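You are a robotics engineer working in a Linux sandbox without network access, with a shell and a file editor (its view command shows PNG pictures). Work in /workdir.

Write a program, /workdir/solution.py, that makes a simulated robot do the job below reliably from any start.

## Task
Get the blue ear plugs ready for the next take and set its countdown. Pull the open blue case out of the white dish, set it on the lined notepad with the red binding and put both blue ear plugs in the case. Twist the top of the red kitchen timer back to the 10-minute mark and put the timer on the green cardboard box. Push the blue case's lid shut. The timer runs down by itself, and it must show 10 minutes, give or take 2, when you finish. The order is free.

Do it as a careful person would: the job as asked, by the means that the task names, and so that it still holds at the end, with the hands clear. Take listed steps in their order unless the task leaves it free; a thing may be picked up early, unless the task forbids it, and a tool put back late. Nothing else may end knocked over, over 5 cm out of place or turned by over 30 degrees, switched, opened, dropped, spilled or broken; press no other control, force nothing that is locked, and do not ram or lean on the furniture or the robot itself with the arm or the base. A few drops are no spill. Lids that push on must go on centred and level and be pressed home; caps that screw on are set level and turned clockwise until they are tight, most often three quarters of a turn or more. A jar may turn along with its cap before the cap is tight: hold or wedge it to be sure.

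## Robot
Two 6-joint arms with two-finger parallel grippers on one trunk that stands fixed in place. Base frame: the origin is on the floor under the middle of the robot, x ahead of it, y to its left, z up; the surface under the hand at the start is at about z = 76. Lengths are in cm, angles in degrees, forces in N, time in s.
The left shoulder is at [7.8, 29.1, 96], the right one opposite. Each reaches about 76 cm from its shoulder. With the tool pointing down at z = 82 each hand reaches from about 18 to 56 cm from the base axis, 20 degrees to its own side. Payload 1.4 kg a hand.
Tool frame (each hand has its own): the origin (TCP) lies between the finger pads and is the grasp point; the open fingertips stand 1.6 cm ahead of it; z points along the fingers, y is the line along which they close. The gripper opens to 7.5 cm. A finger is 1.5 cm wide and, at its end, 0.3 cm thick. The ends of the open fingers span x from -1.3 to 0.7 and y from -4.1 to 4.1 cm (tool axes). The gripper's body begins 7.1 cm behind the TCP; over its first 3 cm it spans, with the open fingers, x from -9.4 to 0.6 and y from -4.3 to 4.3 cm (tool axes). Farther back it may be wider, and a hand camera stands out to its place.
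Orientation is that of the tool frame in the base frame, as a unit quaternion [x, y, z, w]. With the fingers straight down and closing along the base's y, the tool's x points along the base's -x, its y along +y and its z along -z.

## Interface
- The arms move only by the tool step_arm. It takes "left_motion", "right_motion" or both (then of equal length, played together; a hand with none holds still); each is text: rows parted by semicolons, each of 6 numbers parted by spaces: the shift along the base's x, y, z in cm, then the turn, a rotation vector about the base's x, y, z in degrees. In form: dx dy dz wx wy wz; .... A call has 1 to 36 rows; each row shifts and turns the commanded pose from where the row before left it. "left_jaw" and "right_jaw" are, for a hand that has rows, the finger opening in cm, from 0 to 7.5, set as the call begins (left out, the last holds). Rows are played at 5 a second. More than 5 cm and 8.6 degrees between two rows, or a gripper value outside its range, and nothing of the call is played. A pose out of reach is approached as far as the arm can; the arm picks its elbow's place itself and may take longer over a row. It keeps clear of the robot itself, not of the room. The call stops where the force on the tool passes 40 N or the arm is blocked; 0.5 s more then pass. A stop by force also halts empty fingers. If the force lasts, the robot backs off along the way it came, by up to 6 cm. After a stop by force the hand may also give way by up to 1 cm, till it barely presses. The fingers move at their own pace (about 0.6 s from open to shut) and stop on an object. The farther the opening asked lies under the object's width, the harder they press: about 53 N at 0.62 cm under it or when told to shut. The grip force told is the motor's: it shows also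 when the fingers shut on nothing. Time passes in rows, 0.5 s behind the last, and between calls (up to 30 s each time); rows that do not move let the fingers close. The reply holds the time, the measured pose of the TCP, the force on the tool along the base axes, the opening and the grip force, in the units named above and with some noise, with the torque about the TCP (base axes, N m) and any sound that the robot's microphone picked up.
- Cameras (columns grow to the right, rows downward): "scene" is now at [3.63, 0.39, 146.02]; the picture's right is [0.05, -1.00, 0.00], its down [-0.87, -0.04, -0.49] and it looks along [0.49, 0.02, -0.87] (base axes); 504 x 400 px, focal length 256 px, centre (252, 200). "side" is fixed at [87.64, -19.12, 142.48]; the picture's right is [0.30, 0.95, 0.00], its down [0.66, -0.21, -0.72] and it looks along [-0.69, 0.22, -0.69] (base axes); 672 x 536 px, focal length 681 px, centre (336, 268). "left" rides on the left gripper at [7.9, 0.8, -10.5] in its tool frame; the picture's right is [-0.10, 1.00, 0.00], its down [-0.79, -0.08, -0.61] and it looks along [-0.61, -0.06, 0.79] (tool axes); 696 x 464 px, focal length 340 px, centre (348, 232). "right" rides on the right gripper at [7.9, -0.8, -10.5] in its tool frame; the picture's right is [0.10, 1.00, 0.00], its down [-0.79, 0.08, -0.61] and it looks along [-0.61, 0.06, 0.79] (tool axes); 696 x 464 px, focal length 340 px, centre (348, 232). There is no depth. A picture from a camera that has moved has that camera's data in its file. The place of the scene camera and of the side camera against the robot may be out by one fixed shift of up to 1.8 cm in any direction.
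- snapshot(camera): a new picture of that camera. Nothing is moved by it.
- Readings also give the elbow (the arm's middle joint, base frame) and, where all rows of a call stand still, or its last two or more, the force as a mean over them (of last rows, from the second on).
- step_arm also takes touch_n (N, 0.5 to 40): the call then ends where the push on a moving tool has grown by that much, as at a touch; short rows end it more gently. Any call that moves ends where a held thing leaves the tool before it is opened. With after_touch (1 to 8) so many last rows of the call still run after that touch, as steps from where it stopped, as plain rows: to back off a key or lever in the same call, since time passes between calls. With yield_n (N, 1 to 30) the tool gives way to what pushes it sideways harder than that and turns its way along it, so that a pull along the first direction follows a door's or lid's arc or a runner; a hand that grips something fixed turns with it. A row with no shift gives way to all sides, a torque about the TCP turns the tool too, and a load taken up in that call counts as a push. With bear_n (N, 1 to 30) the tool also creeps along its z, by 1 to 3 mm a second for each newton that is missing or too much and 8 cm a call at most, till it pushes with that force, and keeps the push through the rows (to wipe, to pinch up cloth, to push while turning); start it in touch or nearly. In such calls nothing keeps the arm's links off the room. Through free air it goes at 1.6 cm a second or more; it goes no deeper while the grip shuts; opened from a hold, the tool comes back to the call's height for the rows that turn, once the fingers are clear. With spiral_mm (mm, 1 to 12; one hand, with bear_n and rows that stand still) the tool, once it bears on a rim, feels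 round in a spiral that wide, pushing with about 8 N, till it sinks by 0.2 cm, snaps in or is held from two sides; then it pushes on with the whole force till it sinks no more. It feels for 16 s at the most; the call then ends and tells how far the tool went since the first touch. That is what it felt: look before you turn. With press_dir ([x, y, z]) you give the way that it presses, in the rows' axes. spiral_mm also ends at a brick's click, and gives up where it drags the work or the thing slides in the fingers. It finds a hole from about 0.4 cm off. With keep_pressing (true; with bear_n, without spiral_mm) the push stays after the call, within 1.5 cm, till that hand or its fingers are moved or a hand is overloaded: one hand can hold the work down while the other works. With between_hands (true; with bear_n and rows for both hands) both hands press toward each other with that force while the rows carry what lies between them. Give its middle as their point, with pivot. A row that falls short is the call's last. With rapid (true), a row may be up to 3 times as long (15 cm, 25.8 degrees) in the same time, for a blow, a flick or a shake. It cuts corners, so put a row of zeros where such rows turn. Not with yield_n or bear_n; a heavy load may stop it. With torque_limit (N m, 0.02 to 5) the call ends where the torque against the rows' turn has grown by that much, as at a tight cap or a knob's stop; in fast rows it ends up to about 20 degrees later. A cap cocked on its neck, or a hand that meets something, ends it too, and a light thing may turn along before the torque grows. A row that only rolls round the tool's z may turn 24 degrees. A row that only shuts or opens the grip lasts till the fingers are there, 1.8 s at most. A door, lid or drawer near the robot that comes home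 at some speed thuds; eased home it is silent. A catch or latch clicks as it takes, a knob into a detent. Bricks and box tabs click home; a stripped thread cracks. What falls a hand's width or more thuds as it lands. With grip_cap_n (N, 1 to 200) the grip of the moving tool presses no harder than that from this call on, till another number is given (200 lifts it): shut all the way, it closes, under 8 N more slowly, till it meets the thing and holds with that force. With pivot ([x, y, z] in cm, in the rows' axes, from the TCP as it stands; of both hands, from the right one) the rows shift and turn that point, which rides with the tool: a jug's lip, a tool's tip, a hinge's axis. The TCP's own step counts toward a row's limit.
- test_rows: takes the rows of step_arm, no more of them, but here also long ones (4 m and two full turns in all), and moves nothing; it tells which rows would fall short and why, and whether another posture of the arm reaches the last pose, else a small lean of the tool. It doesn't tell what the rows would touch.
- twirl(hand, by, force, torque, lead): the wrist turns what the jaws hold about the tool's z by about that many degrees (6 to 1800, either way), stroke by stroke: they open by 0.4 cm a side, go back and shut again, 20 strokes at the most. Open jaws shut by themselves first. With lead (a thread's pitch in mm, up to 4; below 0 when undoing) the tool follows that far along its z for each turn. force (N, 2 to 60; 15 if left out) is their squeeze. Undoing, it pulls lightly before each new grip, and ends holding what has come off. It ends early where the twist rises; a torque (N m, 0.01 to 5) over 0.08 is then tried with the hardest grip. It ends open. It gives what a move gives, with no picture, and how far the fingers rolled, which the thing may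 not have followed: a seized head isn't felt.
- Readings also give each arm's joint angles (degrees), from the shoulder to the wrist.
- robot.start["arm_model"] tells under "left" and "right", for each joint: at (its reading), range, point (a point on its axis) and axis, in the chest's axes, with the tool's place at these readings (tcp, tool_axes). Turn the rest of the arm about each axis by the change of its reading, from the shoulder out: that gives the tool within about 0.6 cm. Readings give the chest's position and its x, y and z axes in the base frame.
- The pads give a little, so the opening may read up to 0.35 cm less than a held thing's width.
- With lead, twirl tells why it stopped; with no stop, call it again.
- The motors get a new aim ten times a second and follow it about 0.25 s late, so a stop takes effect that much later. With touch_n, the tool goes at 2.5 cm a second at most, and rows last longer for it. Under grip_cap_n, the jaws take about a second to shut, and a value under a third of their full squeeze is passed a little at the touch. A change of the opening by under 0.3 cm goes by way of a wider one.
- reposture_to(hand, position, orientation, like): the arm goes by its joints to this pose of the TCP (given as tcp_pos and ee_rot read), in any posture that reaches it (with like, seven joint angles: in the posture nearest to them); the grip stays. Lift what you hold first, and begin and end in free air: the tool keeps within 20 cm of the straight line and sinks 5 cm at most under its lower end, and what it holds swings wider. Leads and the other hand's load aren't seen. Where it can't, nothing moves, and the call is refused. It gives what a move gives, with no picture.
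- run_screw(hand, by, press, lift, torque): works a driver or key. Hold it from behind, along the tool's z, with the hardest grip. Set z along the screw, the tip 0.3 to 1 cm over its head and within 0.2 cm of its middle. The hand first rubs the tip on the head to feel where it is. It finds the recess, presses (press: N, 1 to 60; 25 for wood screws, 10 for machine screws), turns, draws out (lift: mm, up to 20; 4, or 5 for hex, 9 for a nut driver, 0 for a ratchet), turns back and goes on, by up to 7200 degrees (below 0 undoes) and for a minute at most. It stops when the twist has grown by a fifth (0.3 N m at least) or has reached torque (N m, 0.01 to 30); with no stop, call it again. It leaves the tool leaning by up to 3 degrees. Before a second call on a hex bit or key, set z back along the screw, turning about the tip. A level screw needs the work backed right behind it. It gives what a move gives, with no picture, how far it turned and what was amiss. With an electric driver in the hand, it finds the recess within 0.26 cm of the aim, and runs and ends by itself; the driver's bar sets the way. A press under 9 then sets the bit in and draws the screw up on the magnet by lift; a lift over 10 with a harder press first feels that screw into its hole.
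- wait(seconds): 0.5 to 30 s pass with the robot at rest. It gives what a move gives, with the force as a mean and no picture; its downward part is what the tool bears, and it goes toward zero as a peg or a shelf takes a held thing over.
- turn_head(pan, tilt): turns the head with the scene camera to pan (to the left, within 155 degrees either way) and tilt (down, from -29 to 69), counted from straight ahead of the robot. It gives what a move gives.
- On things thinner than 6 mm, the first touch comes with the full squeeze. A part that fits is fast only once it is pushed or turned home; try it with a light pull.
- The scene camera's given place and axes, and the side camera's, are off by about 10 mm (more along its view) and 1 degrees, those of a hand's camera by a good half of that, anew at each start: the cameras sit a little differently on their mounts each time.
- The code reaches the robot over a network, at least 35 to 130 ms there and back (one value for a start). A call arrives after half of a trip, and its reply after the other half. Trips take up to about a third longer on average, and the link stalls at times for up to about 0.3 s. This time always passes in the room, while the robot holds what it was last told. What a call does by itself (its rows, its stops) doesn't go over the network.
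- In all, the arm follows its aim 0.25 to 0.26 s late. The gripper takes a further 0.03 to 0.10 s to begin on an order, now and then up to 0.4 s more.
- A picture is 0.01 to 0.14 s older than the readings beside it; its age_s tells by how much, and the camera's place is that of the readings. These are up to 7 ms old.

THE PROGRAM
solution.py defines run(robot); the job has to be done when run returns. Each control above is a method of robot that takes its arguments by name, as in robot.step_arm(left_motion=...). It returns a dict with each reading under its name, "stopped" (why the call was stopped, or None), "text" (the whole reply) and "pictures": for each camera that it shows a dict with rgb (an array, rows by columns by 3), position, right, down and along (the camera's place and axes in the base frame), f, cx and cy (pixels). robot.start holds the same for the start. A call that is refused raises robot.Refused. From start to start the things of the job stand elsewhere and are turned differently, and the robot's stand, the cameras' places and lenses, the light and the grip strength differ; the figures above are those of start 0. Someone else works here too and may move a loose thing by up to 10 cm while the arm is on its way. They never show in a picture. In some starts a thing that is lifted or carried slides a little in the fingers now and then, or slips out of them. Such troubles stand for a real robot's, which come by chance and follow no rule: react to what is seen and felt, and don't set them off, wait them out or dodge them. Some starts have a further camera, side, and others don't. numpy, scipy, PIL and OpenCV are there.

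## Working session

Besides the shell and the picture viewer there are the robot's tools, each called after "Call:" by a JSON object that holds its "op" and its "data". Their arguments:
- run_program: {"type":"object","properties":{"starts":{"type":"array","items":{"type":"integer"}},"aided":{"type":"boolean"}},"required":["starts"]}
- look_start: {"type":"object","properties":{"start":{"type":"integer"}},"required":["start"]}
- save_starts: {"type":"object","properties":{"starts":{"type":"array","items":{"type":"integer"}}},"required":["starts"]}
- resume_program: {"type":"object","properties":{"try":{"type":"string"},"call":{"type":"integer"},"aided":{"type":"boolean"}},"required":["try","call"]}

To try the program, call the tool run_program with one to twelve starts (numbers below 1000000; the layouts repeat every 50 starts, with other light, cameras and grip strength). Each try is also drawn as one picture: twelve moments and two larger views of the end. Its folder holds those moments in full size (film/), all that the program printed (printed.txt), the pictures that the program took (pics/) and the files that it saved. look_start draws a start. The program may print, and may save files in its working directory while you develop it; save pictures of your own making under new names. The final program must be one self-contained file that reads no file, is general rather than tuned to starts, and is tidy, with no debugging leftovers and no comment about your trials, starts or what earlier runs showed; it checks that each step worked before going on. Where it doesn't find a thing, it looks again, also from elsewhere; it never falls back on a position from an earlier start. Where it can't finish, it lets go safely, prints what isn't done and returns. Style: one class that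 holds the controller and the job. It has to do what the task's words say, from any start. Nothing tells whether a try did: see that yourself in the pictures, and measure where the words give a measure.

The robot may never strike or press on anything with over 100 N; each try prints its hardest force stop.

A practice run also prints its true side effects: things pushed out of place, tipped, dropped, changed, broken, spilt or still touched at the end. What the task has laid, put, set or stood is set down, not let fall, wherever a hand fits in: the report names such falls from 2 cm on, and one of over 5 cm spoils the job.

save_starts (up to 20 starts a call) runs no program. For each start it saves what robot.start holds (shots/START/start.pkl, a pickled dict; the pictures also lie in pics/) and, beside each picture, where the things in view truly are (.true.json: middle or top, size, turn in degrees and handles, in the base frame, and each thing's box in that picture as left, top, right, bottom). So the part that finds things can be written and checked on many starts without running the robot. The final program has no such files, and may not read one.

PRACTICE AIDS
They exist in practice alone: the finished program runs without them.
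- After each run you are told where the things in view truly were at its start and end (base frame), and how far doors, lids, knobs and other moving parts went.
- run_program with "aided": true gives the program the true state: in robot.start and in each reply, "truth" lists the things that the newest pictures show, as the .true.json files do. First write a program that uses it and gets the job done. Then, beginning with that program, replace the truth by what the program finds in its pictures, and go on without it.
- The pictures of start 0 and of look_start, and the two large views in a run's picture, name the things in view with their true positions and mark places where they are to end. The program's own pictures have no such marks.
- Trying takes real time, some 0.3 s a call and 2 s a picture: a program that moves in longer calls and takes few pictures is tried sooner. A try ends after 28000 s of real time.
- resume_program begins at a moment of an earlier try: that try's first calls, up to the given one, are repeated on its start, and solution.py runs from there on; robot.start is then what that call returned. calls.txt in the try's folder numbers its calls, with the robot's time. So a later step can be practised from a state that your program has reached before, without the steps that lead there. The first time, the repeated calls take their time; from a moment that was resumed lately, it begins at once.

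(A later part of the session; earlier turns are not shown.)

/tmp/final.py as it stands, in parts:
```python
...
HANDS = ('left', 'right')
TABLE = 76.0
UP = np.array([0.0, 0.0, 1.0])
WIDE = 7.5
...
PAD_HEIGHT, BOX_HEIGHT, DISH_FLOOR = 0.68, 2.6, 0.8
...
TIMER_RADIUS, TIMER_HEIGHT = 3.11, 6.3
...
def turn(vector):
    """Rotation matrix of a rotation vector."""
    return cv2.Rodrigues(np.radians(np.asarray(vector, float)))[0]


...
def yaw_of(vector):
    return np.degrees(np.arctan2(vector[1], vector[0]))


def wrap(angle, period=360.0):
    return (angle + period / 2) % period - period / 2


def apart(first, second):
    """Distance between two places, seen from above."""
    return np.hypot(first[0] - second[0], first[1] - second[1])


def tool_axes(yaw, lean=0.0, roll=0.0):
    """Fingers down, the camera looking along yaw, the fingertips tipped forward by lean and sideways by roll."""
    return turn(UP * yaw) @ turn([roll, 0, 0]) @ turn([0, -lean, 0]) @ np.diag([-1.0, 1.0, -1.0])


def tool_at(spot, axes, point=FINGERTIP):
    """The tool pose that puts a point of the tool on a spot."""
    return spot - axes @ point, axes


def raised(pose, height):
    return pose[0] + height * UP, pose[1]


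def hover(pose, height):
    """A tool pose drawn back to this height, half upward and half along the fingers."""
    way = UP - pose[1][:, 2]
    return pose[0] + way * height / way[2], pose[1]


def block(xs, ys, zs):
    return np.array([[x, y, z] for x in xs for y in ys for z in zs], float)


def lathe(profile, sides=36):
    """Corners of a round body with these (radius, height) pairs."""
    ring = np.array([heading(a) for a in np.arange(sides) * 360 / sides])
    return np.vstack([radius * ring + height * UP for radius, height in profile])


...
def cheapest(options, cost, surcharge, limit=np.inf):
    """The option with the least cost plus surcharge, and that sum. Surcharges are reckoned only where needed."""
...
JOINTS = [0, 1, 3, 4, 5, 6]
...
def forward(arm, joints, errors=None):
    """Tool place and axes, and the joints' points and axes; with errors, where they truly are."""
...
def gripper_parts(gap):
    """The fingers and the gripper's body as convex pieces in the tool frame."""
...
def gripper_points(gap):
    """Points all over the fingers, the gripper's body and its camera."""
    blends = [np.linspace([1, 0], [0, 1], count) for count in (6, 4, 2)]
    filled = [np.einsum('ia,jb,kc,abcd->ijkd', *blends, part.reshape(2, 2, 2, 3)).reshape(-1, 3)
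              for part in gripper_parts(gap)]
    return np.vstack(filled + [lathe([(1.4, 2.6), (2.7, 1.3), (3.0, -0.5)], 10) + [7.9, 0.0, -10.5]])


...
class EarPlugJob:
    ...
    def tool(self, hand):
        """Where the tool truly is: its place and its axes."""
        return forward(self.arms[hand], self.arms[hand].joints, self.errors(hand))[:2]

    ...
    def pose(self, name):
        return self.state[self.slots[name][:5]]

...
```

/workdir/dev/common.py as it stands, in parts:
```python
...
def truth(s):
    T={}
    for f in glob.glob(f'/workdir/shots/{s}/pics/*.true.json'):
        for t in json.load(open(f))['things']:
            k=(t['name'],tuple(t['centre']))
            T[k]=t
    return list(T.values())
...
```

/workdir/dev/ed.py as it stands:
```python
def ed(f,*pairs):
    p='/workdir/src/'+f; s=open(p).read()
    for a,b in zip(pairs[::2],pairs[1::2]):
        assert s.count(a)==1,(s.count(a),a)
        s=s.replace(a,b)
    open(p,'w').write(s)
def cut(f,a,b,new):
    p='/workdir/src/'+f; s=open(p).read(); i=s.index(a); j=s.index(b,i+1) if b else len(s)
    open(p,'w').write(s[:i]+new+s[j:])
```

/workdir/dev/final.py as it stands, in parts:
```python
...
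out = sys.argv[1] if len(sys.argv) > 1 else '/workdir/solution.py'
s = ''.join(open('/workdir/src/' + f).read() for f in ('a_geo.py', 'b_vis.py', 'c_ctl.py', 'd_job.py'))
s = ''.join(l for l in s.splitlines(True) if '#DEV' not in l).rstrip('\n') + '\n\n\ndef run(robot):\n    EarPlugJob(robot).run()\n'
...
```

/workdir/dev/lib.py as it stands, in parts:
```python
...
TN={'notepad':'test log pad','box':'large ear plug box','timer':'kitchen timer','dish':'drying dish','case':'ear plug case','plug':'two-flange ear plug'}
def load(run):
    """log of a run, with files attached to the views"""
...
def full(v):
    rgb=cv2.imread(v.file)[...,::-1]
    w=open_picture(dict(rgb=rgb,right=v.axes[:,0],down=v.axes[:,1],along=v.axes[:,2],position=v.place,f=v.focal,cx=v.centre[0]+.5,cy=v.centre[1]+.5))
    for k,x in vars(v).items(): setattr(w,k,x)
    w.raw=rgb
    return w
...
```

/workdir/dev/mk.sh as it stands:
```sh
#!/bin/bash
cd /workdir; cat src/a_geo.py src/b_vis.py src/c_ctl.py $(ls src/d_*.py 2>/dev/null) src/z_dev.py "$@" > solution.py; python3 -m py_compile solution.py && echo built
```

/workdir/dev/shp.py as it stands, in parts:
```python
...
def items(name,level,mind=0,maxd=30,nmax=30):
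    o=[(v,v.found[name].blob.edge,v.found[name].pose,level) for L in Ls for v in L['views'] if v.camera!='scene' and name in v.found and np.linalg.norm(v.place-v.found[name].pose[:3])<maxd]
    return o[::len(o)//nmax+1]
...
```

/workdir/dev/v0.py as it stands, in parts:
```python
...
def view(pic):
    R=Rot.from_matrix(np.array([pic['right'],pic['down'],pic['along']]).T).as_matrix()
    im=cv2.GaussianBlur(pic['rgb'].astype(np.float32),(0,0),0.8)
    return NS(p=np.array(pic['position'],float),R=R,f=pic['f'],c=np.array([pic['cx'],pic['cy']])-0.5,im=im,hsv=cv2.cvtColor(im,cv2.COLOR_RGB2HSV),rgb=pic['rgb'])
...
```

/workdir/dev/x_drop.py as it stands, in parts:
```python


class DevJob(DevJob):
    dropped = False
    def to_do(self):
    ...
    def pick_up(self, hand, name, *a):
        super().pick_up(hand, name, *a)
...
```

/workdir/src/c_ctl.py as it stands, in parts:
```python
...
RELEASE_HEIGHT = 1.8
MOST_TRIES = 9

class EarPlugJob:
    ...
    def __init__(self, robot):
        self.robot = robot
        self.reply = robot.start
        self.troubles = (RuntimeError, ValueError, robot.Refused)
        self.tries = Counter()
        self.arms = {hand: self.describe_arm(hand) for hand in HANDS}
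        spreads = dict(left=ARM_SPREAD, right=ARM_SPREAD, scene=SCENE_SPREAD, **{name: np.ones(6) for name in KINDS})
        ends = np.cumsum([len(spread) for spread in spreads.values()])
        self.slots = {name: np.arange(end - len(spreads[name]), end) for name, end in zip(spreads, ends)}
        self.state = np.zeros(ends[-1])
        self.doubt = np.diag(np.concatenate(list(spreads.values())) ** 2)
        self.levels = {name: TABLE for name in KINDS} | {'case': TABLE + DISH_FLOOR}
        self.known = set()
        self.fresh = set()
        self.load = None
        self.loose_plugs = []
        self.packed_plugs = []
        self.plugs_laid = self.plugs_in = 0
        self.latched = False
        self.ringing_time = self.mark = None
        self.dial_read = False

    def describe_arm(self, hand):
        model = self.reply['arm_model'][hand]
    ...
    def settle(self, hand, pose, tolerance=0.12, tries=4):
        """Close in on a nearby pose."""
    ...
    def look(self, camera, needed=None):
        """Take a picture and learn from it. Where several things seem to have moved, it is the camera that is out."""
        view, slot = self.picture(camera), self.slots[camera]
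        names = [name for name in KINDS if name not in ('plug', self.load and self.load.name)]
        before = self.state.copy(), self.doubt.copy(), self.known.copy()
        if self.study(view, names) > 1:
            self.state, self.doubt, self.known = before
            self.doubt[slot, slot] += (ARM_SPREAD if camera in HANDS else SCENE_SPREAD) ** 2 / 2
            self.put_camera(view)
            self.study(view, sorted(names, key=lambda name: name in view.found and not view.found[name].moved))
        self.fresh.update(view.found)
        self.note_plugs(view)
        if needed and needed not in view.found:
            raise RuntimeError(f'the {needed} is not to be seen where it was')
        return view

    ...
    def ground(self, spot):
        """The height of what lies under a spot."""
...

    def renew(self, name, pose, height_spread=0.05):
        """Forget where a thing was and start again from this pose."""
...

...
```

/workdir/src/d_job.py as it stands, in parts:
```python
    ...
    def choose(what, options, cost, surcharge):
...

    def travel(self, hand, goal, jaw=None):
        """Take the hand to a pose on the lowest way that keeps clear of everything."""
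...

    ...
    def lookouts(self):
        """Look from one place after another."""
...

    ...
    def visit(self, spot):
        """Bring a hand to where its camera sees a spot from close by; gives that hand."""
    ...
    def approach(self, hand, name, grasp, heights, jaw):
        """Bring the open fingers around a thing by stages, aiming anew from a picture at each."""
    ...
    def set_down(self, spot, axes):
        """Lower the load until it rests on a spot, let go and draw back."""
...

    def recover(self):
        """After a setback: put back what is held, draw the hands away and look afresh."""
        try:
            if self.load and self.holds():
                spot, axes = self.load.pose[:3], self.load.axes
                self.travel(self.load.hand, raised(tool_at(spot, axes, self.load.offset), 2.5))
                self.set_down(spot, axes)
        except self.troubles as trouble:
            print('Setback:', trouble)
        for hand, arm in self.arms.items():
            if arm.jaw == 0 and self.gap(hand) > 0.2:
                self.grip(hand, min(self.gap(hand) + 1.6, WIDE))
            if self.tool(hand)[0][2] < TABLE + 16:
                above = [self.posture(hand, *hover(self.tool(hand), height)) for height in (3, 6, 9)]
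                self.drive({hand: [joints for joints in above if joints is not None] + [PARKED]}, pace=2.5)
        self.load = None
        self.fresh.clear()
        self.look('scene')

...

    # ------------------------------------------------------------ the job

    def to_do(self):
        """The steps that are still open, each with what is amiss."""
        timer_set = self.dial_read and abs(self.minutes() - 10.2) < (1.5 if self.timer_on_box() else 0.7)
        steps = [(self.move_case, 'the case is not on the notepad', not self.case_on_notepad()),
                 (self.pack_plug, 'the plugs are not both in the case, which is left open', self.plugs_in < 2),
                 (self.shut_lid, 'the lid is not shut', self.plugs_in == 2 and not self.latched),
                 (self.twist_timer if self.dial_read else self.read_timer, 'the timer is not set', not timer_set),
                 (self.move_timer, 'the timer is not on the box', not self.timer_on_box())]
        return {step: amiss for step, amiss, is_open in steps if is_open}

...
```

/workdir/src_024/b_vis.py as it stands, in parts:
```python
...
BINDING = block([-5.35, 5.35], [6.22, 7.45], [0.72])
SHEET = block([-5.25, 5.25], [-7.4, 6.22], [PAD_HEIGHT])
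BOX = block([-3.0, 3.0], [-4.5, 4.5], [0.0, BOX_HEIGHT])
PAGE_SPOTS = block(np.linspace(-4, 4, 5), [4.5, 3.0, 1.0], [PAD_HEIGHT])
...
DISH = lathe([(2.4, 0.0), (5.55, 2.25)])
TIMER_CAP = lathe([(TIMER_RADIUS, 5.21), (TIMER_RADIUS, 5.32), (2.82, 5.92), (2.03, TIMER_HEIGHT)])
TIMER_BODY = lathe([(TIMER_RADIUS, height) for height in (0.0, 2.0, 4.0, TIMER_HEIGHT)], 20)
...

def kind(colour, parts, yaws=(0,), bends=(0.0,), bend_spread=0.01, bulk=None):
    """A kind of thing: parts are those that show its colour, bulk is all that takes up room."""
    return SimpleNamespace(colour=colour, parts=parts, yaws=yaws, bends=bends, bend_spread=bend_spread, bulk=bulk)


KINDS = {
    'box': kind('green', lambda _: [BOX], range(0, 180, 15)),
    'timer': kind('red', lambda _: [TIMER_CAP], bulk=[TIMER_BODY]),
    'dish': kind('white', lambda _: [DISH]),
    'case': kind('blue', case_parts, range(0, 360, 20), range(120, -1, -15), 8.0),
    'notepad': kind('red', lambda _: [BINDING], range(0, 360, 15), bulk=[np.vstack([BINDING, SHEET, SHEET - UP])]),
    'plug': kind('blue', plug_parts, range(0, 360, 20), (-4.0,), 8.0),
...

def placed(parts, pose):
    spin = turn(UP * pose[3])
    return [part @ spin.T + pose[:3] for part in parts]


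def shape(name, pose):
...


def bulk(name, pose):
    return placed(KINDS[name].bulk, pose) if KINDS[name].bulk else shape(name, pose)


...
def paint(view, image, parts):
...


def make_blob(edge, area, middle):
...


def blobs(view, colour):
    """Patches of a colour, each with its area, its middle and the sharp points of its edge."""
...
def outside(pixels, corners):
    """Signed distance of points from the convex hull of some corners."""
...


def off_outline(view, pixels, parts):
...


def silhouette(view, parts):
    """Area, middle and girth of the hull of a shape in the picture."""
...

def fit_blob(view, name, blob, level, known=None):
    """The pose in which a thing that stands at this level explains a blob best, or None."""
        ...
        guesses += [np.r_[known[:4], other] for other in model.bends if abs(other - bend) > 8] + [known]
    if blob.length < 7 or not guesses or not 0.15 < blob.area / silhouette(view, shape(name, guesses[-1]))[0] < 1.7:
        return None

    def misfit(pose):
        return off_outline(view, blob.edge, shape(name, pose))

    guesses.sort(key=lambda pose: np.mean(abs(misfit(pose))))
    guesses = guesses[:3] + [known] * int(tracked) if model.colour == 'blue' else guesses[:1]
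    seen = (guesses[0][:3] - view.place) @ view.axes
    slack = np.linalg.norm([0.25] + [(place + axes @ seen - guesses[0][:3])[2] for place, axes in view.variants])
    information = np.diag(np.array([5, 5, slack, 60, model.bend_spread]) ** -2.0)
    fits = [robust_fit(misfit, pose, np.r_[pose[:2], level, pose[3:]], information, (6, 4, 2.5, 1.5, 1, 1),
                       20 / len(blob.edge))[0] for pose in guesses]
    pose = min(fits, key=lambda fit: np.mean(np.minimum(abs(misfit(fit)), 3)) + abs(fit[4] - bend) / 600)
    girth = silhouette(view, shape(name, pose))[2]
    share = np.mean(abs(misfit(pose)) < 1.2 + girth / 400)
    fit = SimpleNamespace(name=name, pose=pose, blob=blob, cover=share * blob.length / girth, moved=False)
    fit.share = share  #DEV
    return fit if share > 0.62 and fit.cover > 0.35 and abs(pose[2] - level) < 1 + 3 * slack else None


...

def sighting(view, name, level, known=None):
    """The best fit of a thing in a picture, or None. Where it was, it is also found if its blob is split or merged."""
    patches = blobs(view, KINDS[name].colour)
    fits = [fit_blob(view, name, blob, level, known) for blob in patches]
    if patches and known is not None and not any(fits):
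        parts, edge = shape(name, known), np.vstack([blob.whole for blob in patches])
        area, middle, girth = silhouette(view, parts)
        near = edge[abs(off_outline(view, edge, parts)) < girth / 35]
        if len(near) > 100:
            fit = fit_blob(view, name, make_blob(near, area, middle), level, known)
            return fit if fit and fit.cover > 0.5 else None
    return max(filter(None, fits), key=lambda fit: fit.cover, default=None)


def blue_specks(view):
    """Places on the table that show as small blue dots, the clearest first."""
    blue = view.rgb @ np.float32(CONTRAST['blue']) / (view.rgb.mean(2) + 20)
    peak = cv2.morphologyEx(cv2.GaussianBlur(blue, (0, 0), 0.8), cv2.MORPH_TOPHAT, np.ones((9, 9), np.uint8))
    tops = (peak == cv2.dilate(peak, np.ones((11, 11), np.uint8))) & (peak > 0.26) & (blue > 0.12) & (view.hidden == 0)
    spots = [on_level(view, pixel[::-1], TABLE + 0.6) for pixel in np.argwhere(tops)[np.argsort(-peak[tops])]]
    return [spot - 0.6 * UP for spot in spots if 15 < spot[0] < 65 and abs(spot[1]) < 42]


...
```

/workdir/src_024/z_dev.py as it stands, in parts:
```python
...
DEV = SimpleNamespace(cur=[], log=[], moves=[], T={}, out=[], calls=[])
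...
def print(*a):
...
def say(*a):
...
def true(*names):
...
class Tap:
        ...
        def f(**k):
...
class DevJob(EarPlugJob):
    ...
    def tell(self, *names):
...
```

View /workdir/dev/m.png

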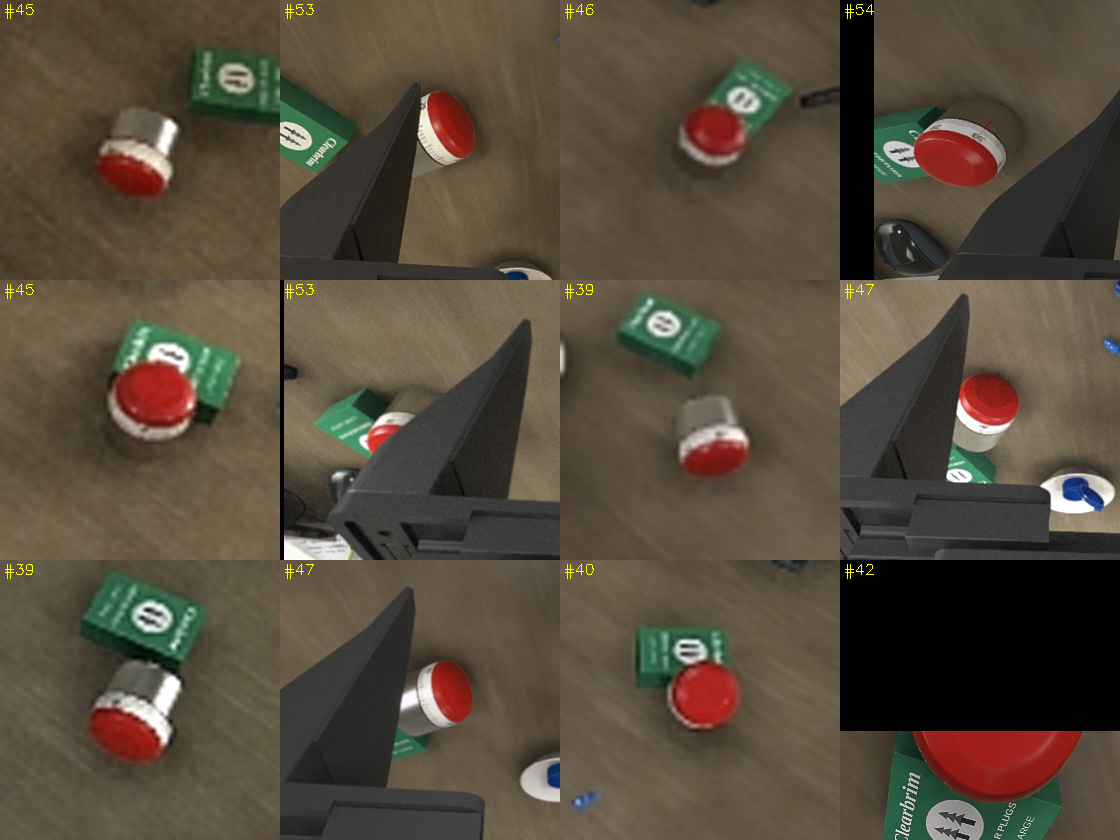

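```bash
cd /workdir; cp -r src src_025; cat > /tmp/e4.py <<'EOF'
import sys; sys.path.insert(0,'/workdir/dev')
from ed import *
ed('b_vis.py',
'''def kind(colour, parts, yaws=(0,), bends=(0.0,), bend_spread=0.01, bulk=None):
    """A kind of thing: parts are those that show its colour, bulk is all that takes up room."""
    return SimpleNamespace(colour=colour, parts=parts, yaws=yaws, bends=bends, bend_spread=bend_spread, bulk=bulk)
''',
'''def toppled(part, tilt):
    """A part of the timer when that has tipped over on its rim."""
    tip, middle = turn([0, -tilt, 0]), TIMER_HEIGHT / 2
    return [(part - middle * UP) @ tip.T + tip[2] @ [TIMER_RADIUS, 0, middle] * UP]


def kind(colour, parts, yaws=(0,), bends=(0.0,), bend_spread=0.01, bulk=None):
    """A kind of thing: parts are those that show its colour, bulk is all that takes up room."""
    return SimpleNamespace(colour=colour, parts=parts, bulk=bulk or parts,
                           yaws=yaws, bends=bends, bend_spread=bend_spread)
''',
"""    'box': kind('green', lambda _: [BOX], range(0, 180, 15)),
    'timer': kind('red', lambda _: [TIMER_CAP], bulk=[TIMER_BODY]),
""",
"""    'timer': kind('red', lambda _: [TIMER_CAP], bulk=lambda _: [TIMER_BODY]),
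    'fallen timer': kind('red', lambda tilt: toppled(TIMER_CAP, tilt), range(0, 360, 20), (90, 30), 15.0,
                         bulk=lambda tilt: toppled(TIMER_BODY, tilt)),
    'box': kind('green', lambda _: [BOX], range(0, 180, 15)),
""",
"range(0, 360, 15), bulk=[np.vstack([BINDING, SHEET, SHEET - UP])]),", "range(0, 360, 15), bulk=lambda _: [NOTEPAD]),",
"BOX = block(", "NOTEPAD = np.vstack([BINDING, SHEET, SHEET - UP])\nBOX = block(",
"    return placed(KINDS[name].bulk, pose) if KINDS[name].bulk else shape(name, pose)\n", "    return placed(KINDS[name].bulk(pose[4]), pose)\n",
'''def sighting(view, name, level, known=None):
    """The best fit of a thing in a picture, or None. Where it was, it is also found if its blob is split or merged."""
    patches = blobs(view, KINDS[name].colour)
''',
'''def behind(view, blob, screen):
    """A blob without the edges that it may owe to a thing in front of it."""
    own = off_outline(view, blob.whole, screen) > 1 + silhouette(view, screen)[2] / 150
    return make_blob(blob.whole[own], blob.area, blob.middle)


def sighting(view, name, level, known=None, screen=None):
    """The best fit of a thing in a picture, or None. Where it was, it is also found if its blob is split or merged."""
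    patches = [behind(view, blob, screen) if screen else blob for blob in blobs(view, KINDS[name].colour)]
''')
EOF
python3 /tmp/e4.py; cd dev; cat > t_fall.py <<'EOF'
from lib import *
for s,n0 in ((250,43),(256,37),(258,37),(261,38),(252,44),(255,43)):
    L=load(f'026_start{s}')
    for v in [v for v in L['views'] if v.n>n0][:(19 if s in (250,252,255) else 11)]:
        v=full(v); T=v.truth; c=np.array(T['kitchen timer']['centre']); a=np.array(T['dial']['centre'])-c; a/=np.linalg.norm(a)
        if v.camera in HANDS:
            paint(v,v.hidden,[p@v.tool[1].T+v.tool[0] for p in gripper_parts(v.gap)]); v.hidden=cv2.dilate(v.hidden,np.ones((7,7),np.uint8))
        elif v.n>n0+3: continue
        u=sighting(v,'timer',TABLE); f=sighting(v,'fallen timer',TABLE)
        g=f if a[2]<0.95 else u
        b0=sighting(v,'box',TABLE,v.est['box']); b1=g and sighting(v,'box',TABLE,v.est['box'],bulk(g.name,g.pose))
        m=c+1.45*a
        if u or f: print(s,v.n,v.camera,'up',u and '%.2f %.2f'%(u.share,u.cover),'| fallen',f and (f.pose-np.r_[m[:2],76,0,0]).round(1),f and '%.2f %.2f'%(f.share,f.cover),'true %.0f %.0f'%(yaw_of(-a),np.degrees(np.arccos(a[2]))),'| box',b0 and round(b0.cover,2),b1 and round(b1.cover,2), b1 and (b1.pose[:2]-T[TN['box']]['centre'][:2]).round(1))
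EOF
python3 t_fall.py
```

```text
250 45 scene up None | fallen [ -7.8  35.3   0.  173.2  72.1] 0.80 0.95 true -25 90 | box 0.79 0.79 [-0.  -0.4]
250 46 scene up None | fallen [ -1.5  36.4   0.   -5.4 107.4] 0.74 0.97 true -25 90 | box 0.83 0.83 [-0.  -0.4]
250 53 right up None | fallen [ -4.1   1.7   0.  157.   90.9] 0.89 0.79 true -25 90 | box 0.73 0.73 [ 0.  -0.4]
250 61 right up None | fallen [ -4.    1.8  -0.1 156.3  91.2] 0.91 0.69 true -25 90 | box 0.87 0.87 [-0.1 -0.3]
250 69 right up None | fallen [ -4.5   2.    0.  154.1  93.8] 0.74 0.44 true -25 90 | box 0.9 0.9 [-0.1 -0.3]
250 77 right up None | fallen [ -4.5   1.9   0.  157.2  91.7] 0.66 0.61 true -25 90 | box None None None
256 39 scene up None | fallen [-15.1  27.8   0.1  -3.8 104.8] 0.65 0.96 true 8 90 | box 0.78 0.78 [-0.3 -0.4]
256 40 scene up None | fallen [-15.1  27.8   0.1  -4.2 104.8] 0.67 0.98 true 8 90 | box 0.78 0.78 [-0.3 -0.4]
256 47 right up 0.65 0.41 | fallen [-15.3  25.7   0.1  -3.5 106. ] 0.86 0.70 true 8 90 | box None None None
256 51 right up None | fallen [ -4.6  -1.    0.4 189.4  93.4] 1.00 0.90 true 8 90 | box 0.62 0.62 [-0.2 -0.3]
258 39 scene up None | fallen [-13.4  12.7   0.1 254.3  83.3] 0.68 0.91 true -29 90 | box 0.65 0.65 [0.2 0. ]
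258 40 scene up None | fallen [-11.5  17.7   0.1  75.2  96.1] 0.65 0.89 true -29 90 | box 0.62 0.62 [0.2 0. ]
258 47 right up None | fallen [ -4.    2.4  -0.  151.4  89.9] 0.93 0.84 true -29 90 | box None None None
258 55 right up None | fallen [ -4.1   2.3  -0.1 151.5  89.7] 0.92 0.81 true -29 90 | box None None None
261 40 scene up 1.00 0.98 | fallen [  1.6  -0.6   0.  336.4  64.4] 1.00 0.94 true -4 30 | box 0.62 0.53 [0.4 0.3]
261 42 right up None | fallen [  0.2   0.5   0.3 195.9  93.7] 0.74 0.40 true -4 30 | box 0.63 0.61 [0.3 0.3]
261 48 right up None | fallen [  0.2   0.6   0.3 196.7  91.1] 0.80 0.38 true -0 30 | box 0.58 0.56 [0.3 0.3]
252 46 scene up 1.00 0.86 | fallen [ -8.1  31.5   0.1 268.3  87.9] 0.79 0.98 true -180 0 | box None None None
252 47 scene up 1.00 0.86 | fallen [ -8.1  31.5   0.  268.8  87.9] 0.79 0.98 true -180 0 | box None 0.45 [-1.  -0.1]
252 54 right up 1.00 0.89 | fallen [ -2.6   0.2   0.2 167.5  73. ] 1.00 0.89 true -180 0 | box None None None
252 62 right up 1.00 0.90 | fallen [ -2.4   0.1  -0.  165.2  70. ] 1.00 0.91 true -180 0 | box None None None
252 66 left up 0.70 0.38 | fallen None None true -180 0 | box None 0.4 [-1.  -0.1]
252 70 right up 1.00 0.89 | fallen None None true -180 0 | box None None None
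255 45 scene up 0.96 0.85 | fallen [-23.3  34.2   0.1 182.1  67.5] 0.64 0.92 true -180 0 | box None 0.51 [-0.1 -0.1]
255 46 scene up 0.96 0.85 | fallen [-23.3  34.1   0.1 181.8  67.8] 0.66 0.94 true -180 0 | box None 0.52 [-0.1 -0.1]
255 65 left up 0.79 0.71 | fallen None None true -180 0 | box None None None
255 69 right up 1.00 0.60 | fallen [ -1.1  -0.1   0.1 168.1  82.2] 1.00 0.63 true -180 0 | box None None None
```

```bash
cd /workdir; cat > /tmp/e5.py <<'EOF'
import sys; sys.path.insert(0,'/workdir/dev')
from ed import *
cut('b_vis.py','def behind(view','    fits = [fit_blob(view, name, blob, level, known) for blob in patches]','''def without_bays(blob):
    """A blob without the hollow parts of its edge, which it may owe to a thing in front of it."""
    return make_blob(blob.whole[outside(blob.whole, blob.whole) > -1 - blob.length / 300], blob.area, blob.middle)


def sighting(view, name, level, known=None):
    """The best fit of a thing in a picture, or None. Where it was, it is also found if its blob is split or merged."""
    patches = blobs(view, KINDS[name].colour)
''')
ed('b_vis.py',"""    fits = [fit_blob(view, name, blob, level, known) for blob in patches]
""","""    fits = [fit_blob(view, name, blob, level, known) for blob in patches]
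    if name == 'box' and not any(fits) and BAYS:
        fits = [fit_blob(view, name, without_bays(blob), level, known) for blob in patches if blob.length > 30]
""")
EOF
python3 /tmp/e5.py; cd dev; cat > t_bay.py <<'EOF'
from lib import *
import lib
from multiprocessing import Pool
def rehide(L,v):
    r=[c[2] for c in L['calls'][:v.n+1] if 'left_joint angles' in c[2]][-1]
    ball = lathe([(2.5, -4.0), (4.6, 0.0), (2.5, 4.0)], 8)
    for hand,arm in L['arms'].items():
        place,axes,points,_=forward(arm,np.array(r[hand+'_joint angles'])[JOINTS],L['state'][L['slots'][hand]])
        parts=gripper_parts(r[hand+'_finger_gap'])
        if hand==v.camera: place,axes=v.tool
        else:
            paint(v,v.hidden,[np.vstack([ball+a,ball+b]) for a,b in zip(points,points[1:]) if min((np.array([a,b])-v.place)@v.axes[:,2])>5]); parts.append(block([0,10],[-2.5,2.5],[-9.5,-13.5]))
        if v.load and v.load.hand==hand: parts+=v.load.parts
        paint(v,v.hidden,[p@axes.T+place for p in parts])
    v.hidden=cv2.dilate(v.hidden,np.ones((7,7),np.uint8)); return v
def one(d):
    L=load(d); o=[]
    for v in L['views'][:(45 if '026' in d else 999)]:
        v=rehide(L,full(v)); T=v.truth[TN['box']]
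        if not any(b.area>100 for b in blobs(v,'green')): continue
        lib.BAYS=False
        if sighting(v,'box',TABLE,v.est.get('box')): continue
        lib.BAYS=True; b=sighting(v,'box',TABLE,v.est.get('box'))
        o.append('%d%s'%(v.n,v.camera[0])+(':%.2f %.2f d%.1f a%.0f'%(b.share,b.cover,apart(b.pose,T['centre']),wrap(b.pose[3]-T['yaw']-90,180)) if b else ''))
    return d.split('/')[-1],[x for x in o if ':' in x or '026' in d]
if __name__=='__main__':
    for r in Pool(2).imap(one,[d for p in sys.argv[1:] for d in sorted(glob.glob('/workdir/runs/'+p))]): print(r[0],' | '.join(r[1]))
EOF
time python3 t_bay.py '026_start25[25]' '025*'
```

```text
026_start252 6r | 22r:0.94 0.42 d0.9 a90 | 24r | 46s:0.91 0.46 d0.9 a89 | 47s:0.91 0.46 d0.8 a89 | 49s:0.91 0.46 d0.8 a88 | 54r | 57s:0.91 0.46 d0.9 a89 | 61s | 62r | 65s:0.91 0.46 d0.8 a89 | 66l:0.91 0.46 d0.9 a89 | 69s | 70r:0.99 0.47 d0.9 a89 | 73s:0.91 0.46 d0.8 a89 | 80s:0.91 0.45 d0.9 a88 | 82r:0.99 0.47 d0.9 a89 | 86r | 94r:0.99 0.39 d0.9 a89 | 98s:0.91 0.45 d0.9 a89 | 103r | 106s:0.91 0.45 d0.8 a87 | 111r
026_start255 6r | 17r | 23r | 37r | 45s:0.92 0.51 d0.2 a89 | 46s:0.96 0.52 d0.2 a89 | 48s:0.96 0.51 d0.2 a89 | 49l | 53r:0.94 0.42 d0.4 a-90 | 56s:0.94 0.51 d0.2 a89 | 60s:0.92 0.51 d0.2 a86 | 61r | 64s:0.94 0.51 d0.1 a89 | 65l | 69r | 72s:0.91 0.51 d0.1 a89 | 79s:0.94 0.51 d0.1 a86 | 81r:0.99 0.47 d0.1 a90 | 83r:0.99 0.39 d0.1 a90 | 92r:0.98 0.45 d0.2 a90 | 96s:0.92 0.52 d0.1 a89 | 101r:0.94 0.42 d0.4 a-90 | 104s:0.92 0.52 d0.1 a89 | 108s:0.91 0.52 d0.1 a89 | 109r
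025_start200 8l:0.97 0.54 d0.6 a-87
025_start201 31l:0.97 0.48 d1.0 a-89 | 147r:0.99 0.39 d0.9 a-89
025_start202 
025_start203 
025_start204 139r:0.84 0.35 d0.7 a-90
025_start205 
025_start206 
025_start207 
025_start208 
025_start209 
025_start210 
025_start211 
real	0m14.812s
user	0m25.328s
sys	0m2.913s
```

```bash
cd /workdir; cat > /tmp/e6.py <<'EOF'
import sys; sys.path.insert(0,'/workdir/dev')
from ed import *
ed('b_vis.py'," and BAYS:",":",
"range(0, 360, 20), (90, 30), 15.0,", "range(0, 360, 45), (75.0, 30.0), 20.0,",
"""    guesses = guesses[:3] + [known] * int(tracked) if model.colour == 'blue' else guesses[:1]
""","""    if name != 'fallen timer':
        guesses = guesses[:3] + [known] * int(tracked) if model.colour == 'blue' else guesses[:1]
""",
'''def blue_specks(view):''','''def timer_any_way(view):
    """The timer standing on the table or on the box, or fallen over, whichever fits a picture best; or None."""
    ways = [('timer', TABLE), ('timer', TABLE + BOX_HEIGHT), ('fallen timer', TABLE)]
    binding = view.found['notepad'].blob if 'notepad' in view.found else None
    fits = [fit_blob(view, name, blob, level) for blob in blobs(view, 'red') if blob is not binding
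            for name, level in ways]
    return max(filter(None, fits), key=lambda fit: fit.cover + 0.12 * (fit.name == 'timer'), default=None)


def blue_specks(view):''')
ed('c_ctl.py',
"""        names = [name for name in KINDS if name not in ('plug', self.load and self.load.name)]
""","""        absent = 'timer' if 'fallen timer' in self.known else 'fallen timer'
        names = [name for name in KINDS if name not in ('plug', absent, self.load and self.load.name)]
""",
"        self.dial_read = False\n", "        self.dial_read = False\n        self.timer_stands = True\n")
ed('d_job.py',
'''    def recover(self):
''','''    def put_back(self):
        spot, axes = self.load.pose[:3], self.load.axes
        self.travel(self.load.hand, raised(tool_at(spot, axes, self.load.offset), 2.5))
        self.set_down(spot, axes)

    def recover(self):
''',
"""                spot, axes = self.load.pose[:3], self.load.axes
                self.travel(self.load.hand, raised(tool_at(spot, axes, self.load.offset), 2.5))
                self.set_down(spot, axes)
""","""                self.put_back()
""",
"""        self.load = None
        self.fresh.clear()
""","""        self.load, self.timer_stands = None, False
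        self.fresh.clear()
""",
"""    # ------------------------------------------------------------ the job
""",'''    def check_timer(self):
        """See from close by whether the timer still stands, and on what."""
        fit = next(filter(None, map(timer_any_way, self.lookouts())), None)
        fit = fit and timer_any_way(self.look(self.visit(shape(fit.name, fit.pose)[0].mean(0) - 2 * UP)))
        if fit is None:
            raise RuntimeError('the timer cannot be found')
        say('      way', fit.name, fit.pose, fit.share, fit.cover); true('timer', 'dial')  #DEV
        self.known -= {'timer', 'fallen timer'}
        self.timer_stands = fit.name == 'timer'
        self.levels['timer'] = self.ground(fit.pose) if fit.pose[2] < TABLE + 1.3 else TABLE + BOX_HEIGHT
        self.renew(fit.name, fit.pose, 0.15)
        if not self.timer_stands:
            self.right_timer()

    def right_timer(self):
        """Take the fallen timer by its sides, turn it upright and stand it where its top lay."""
        fallen = self.pose('fallen timer')
        solids, points, stands = self.solids('fallen timer'), gripper_points(WIDE), {}
        spot = shape('fallen timer', fallen)[0].mean(0)
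        spot[2] = TABLE

        def grasp(flip, lean):
            now = self.pose('fallen timer')
            waist = placed(toppled(3.6 * UP, now[4]), now)[0]
            return tool_at(waist, tool_axes(now[3], lean) @ turn(UP * flip), 0.6 * UP)

        def stand(flip, lean, yaw, slant):
            lean += slant - self.pose('fallen timer')[4]
            return tool_at(spot + (3.6 + slant / 20) * UP, tool_axes(yaw, lean) @ turn(UP * flip), 0.6 * UP)

        def pose_risk(hand, pose):
            return self.risk(hand, [pose, raised(pose, 3), hover(pose, 6)], points, solids)

        def pair_risk(hand, flip, lean):
            risk = pose_risk(hand, grasp(flip, lean))
            stands[hand, flip, lean], rest = cheapest(
                product(range(-180, 180, 20), (0, 7, 14)), lambda yaw, slant: abs(wrap(yaw - fallen[3])) / 6 + 2 * slant,
                lambda *last: pose_risk(hand, stand(flip, lean, *last)), 250 - risk)
            return risk + rest if risk < 250 else risk

        hand, flip, lean = self.choose(
            'stand the timer up', product(HANDS, (0, 180), range(-20, 56, 5)),
            lambda hand, flip, lean: abs(lean - fallen[4] / 2) + apart(self.tool(hand)[0], spot) / 5, pair_risk)
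        say('   stand', stands[hand, flip, lean])  #DEV
        self.approach(hand, 'fallen timer', lambda: grasp(flip, lean), (7, 4), WIDE)
        self.settle(hand, grasp(flip, lean), 0.2)
        self.tell('fallen timer'); true('timer', 'dial')  #DEV
        self.dial_read, self.mark = False, None
        self.pick_up(hand, 'fallen timer', self.pose('fallen timer'), 30, (5.5, 6.6), 3.2)
        place, axes = stand(flip, lean, *stands[hand, flip, lean])
        vars(self.load).update(name='timer', pose=np.r_[spot, 0, 0], axes=axes, offset=(spot - place) @ axes)
        self.known.remove('fallen timer')
        self.put_back()

    # ------------------------------------------------------------ the job
''',
"""                 (self.twist_timer if self.dial_read""","""                 (self.check_timer, 'the timer is not seen to stand', not self.timer_stands),
                 (self.twist_timer if self.dial_read""")
EOF
python3 /tmp/e6.py; cd dev; sed -i 's/^        g=f if.*//; s/^        b0=sighting.*/        b0=b1=None/; s/,.| box.*$/)/' t_fall.py; sed -i "s/f=sighting(v,'fallen timer',TABLE)/n=sighting(v,'notepad',TABLE,v.est.get('notepad')); v.found={'notepad':n} if n else {}; f=timer_any_way(v)/; s/'| fallen',/'|',f and f.name,/" t_fall.py; python3 t_fall.py; cd ..; sed -i 's/^MOST_TRIES = 9/MOST_TRIES = 9/' src/c_ctl.py; echo "MOST_TRIES = 4" >> dev/x_drop.py;  dev/mk.sh dev/x_drop.py
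```

```text
250 45 scene up None | fallen timer [  0.1  -0.1  -0.  336.8  92.6] 1.00 0.87 true -25 90
250 46 scene up None | fallen timer [  0.1  -0.1  -0.  -24.2  92.6] 1.00 0.87 true -25 90
250 53 right up None | fallen timer [  0.1  -0.2  -0.  336.2  89.6] 1.00 0.89 true -25 90
250 61 right up None | fallen timer [  0.   -0.2   0.  336.8  90. ] 1.00 0.76 true -25 90
250 69 right up None | fallen timer [ -0.   -0.2   0.  336.2  89.2] 1.00 0.59 true -25 90
250 77 right up None | fallen timer [ -0.1  -0.1  -0.  -23.8  89.4] 1.00 0.92 true -25 90
256 39 scene up None | fallen timer [-0.  -0.5 -0.   8.5 94. ] 1.00 0.91 true 8 90
256 40 scene up None | fallen timer [-0.  -0.5 -0.   8.6 94.2] 1.00 0.91 true 8 90
256 47 right up 0.65 0.41 | fallen timer [-0.2 -0.3  0.   8.9 90.7] 0.98 0.66 true 8 90
256 51 right up None | fallen timer [-0.4 -0.4  0.1  8.7 89.7] 1.00 0.90 true 8 90
258 39 scene up None | fallen timer [  0.3  -0.1  -0.  331.5  92.6] 1.00 0.88 true -29 90
258 40 scene up None | fallen timer [  0.2  -0.1  -0.  331.1  92.4] 1.00 0.86 true -29 90
258 47 right up None | fallen timer [  0.2   0.2  -0.1 -28.7  90.4] 1.00 0.91 true -29 90
258 55 right up None | fallen timer [  0.2   0.2  -0.2 -28.5  90.6] 1.00 0.90 true -29 90
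261 40 scene up 1.00 0.98 | timer [-0.3  0.2  0.1  8.3  0. ] 1.00 0.98 true -4 30
261 44 right up None | fallen timer [ -3.   21.8   0.1  80.9 137.1] 0.86 0.55 true -4 30
261 50 right up None | fallen timer [ -2.6  22.2   0.   80.3 138.9] 0.86 0.49 true -0 30
261 54 right up None | fallen timer [ 0.3  0.3 -0.2 -4.2 28.5] 1.00 0.90 true -0 30
261 58 right up None | fallen timer [ 0.3  0.3 -0.2 -3.5 28.3] 1.00 0.90 true -0 30
252 46 scene up 1.00 0.86 | timer [-0.7 -0.2 -0.1 -9.4  0. ] 1.00 0.86 true -180 0
252 47 scene up 1.00 0.86 | timer [ -0.7  -0.3  -0.1 -19.2   0. ] 1.00 0.86 true -180 0
252 54 right up 1.00 0.89 | timer [-0.6 -0.2 -0.2 -1.9  0. ] 1.00 0.89 true -180 0
252 62 right up 1.00 0.90 | timer [-0.5 -0.4 -0.3  1.9  0. ] 1.00 0.90 true -180 0
252 66 left up 0.70 0.38 | timer [-0.8 -0.  -0.1  7.8  0. ] 0.70 0.38 true -180 0
252 70 right up 1.00 0.89 | timer [-0.8 -0.2 -0.1 -1.9  0. ] 1.00 0.89 true -180 0
255 45 scene up 0.96 0.85 | timer [-0.1 -0.2 -0.1 -7.   0. ] 0.96 0.85 true -180 0
255 46 scene up 0.96 0.85 | timer [-0.  -0.2 -0.1  6.4  0. ] 0.96 0.85 true -180 0
255 65 left up 0.79 0.71 | timer [-0.1 -0.2 -0.1  5.2  0. ] 0.79 0.71 true -180 0
255 69 right up 1.00 0.60 | timer [-0.1 -0.  -0.1 -0.6  0. ] 1.00 0.60 true -180 0
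built
```

```bash
cd /workdir; cat > /tmp/e7.py <<'EOF'
import sys; sys.path.insert(0,'/workdir/dev')
from ed import *
cut('b_vis.py','def kind(colour','def placed(','''def kind(colour, parts, yaws=(0,), bends=(0.0,), bend_spread=0.01, bulk=None, fits=1, strictness=0.62):
    """A kind of thing: parts are those that show its colour, bulk is all that takes up room.

    It is fitted from so many of its best yaws and bends; strictness is the share of an edge that has to agree.
    """
    return SimpleNamespace(colour=colour, parts=parts, bulk=bulk or parts, yaws=yaws, bends=bends,
                           bend_spread=bend_spread, fits=fits, strictness=strictness)


KINDS = {
    'box': kind('green', lambda _: [BOX], range(0, 180, 15)),
    'timer': kind('red', lambda _: [TIMER_CAP], bulk=lambda _: [TIMER_BODY]),
    'fallen timer': kind('red', lambda tilt: toppled(TIMER_CAP, tilt), range(0, 360, 45), (75.0,), 20.0,
                         bulk=lambda tilt: toppled(TIMER_BODY, tilt), fits=8, strictness=0.9),
    'dish': kind('white', lambda _: [DISH]),
    'case': kind('blue', case_parts, range(0, 360, 20), range(120, -1, -15), 8.0, fits=3),
    'notepad': kind('red', lambda _: [BINDING], range(0, 360, 15), bulk=lambda _: [NOTEPAD]),
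    'plug': kind('blue', plug_parts, range(0, 360, 20), (-4.0,), 8.0, fits=3),
}


''')
ed('b_vis.py',
"""    if name != 'fallen timer':
        guesses = guesses[:3] + [known] * int(tracked) if model.colour == 'blue' else guesses[:1]
""","""    guesses = guesses[:model.fits] + [known] * int(tracked and model.fits > 1)
""",
"    return fit if share > 0.62 and fit.cover","    return fit if share > model.strictness and fit.cover",
"""    binding = view.found['notepad'].blob if 'notepad' in view.found else None
    fits = [fit_blob(view, name, blob, level) for blob in blobs(view, 'red') if blob is not binding
            for name, level in ways]
""","""    fits = [fit_blob(view, name, blob, level) for blob in blobs(view, 'red') for name, level in ways]
""")
ed('d_job.py',
"""            stands[hand, flip, lean], rest = cheapest(
                product(range(-180, 180, 20), (0, 7, 14)), lambda yaw, slant: abs(wrap(yaw - fallen[3])) / 6 + 2 * slant,
                lambda *last: pose_risk(hand, stand(flip, lean, *last)), 250 - risk)
            return risk + rest if risk < 250 else risk
""","""            stands[hand, flip, lean], total = cheapest(
                product(range(-180, 180, 20), (0, 7, 14)),
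                lambda yaw, slant: risk + abs(wrap(yaw - fallen[3])) / 6 + 2 * slant,
                lambda *last: pose_risk(hand, stand(flip, lean, *last)), 250)
            return total
""")
EOF
python3 /tmp/e7.py; dev/mk.sh dev/x_drop.py
```

```text
built
```

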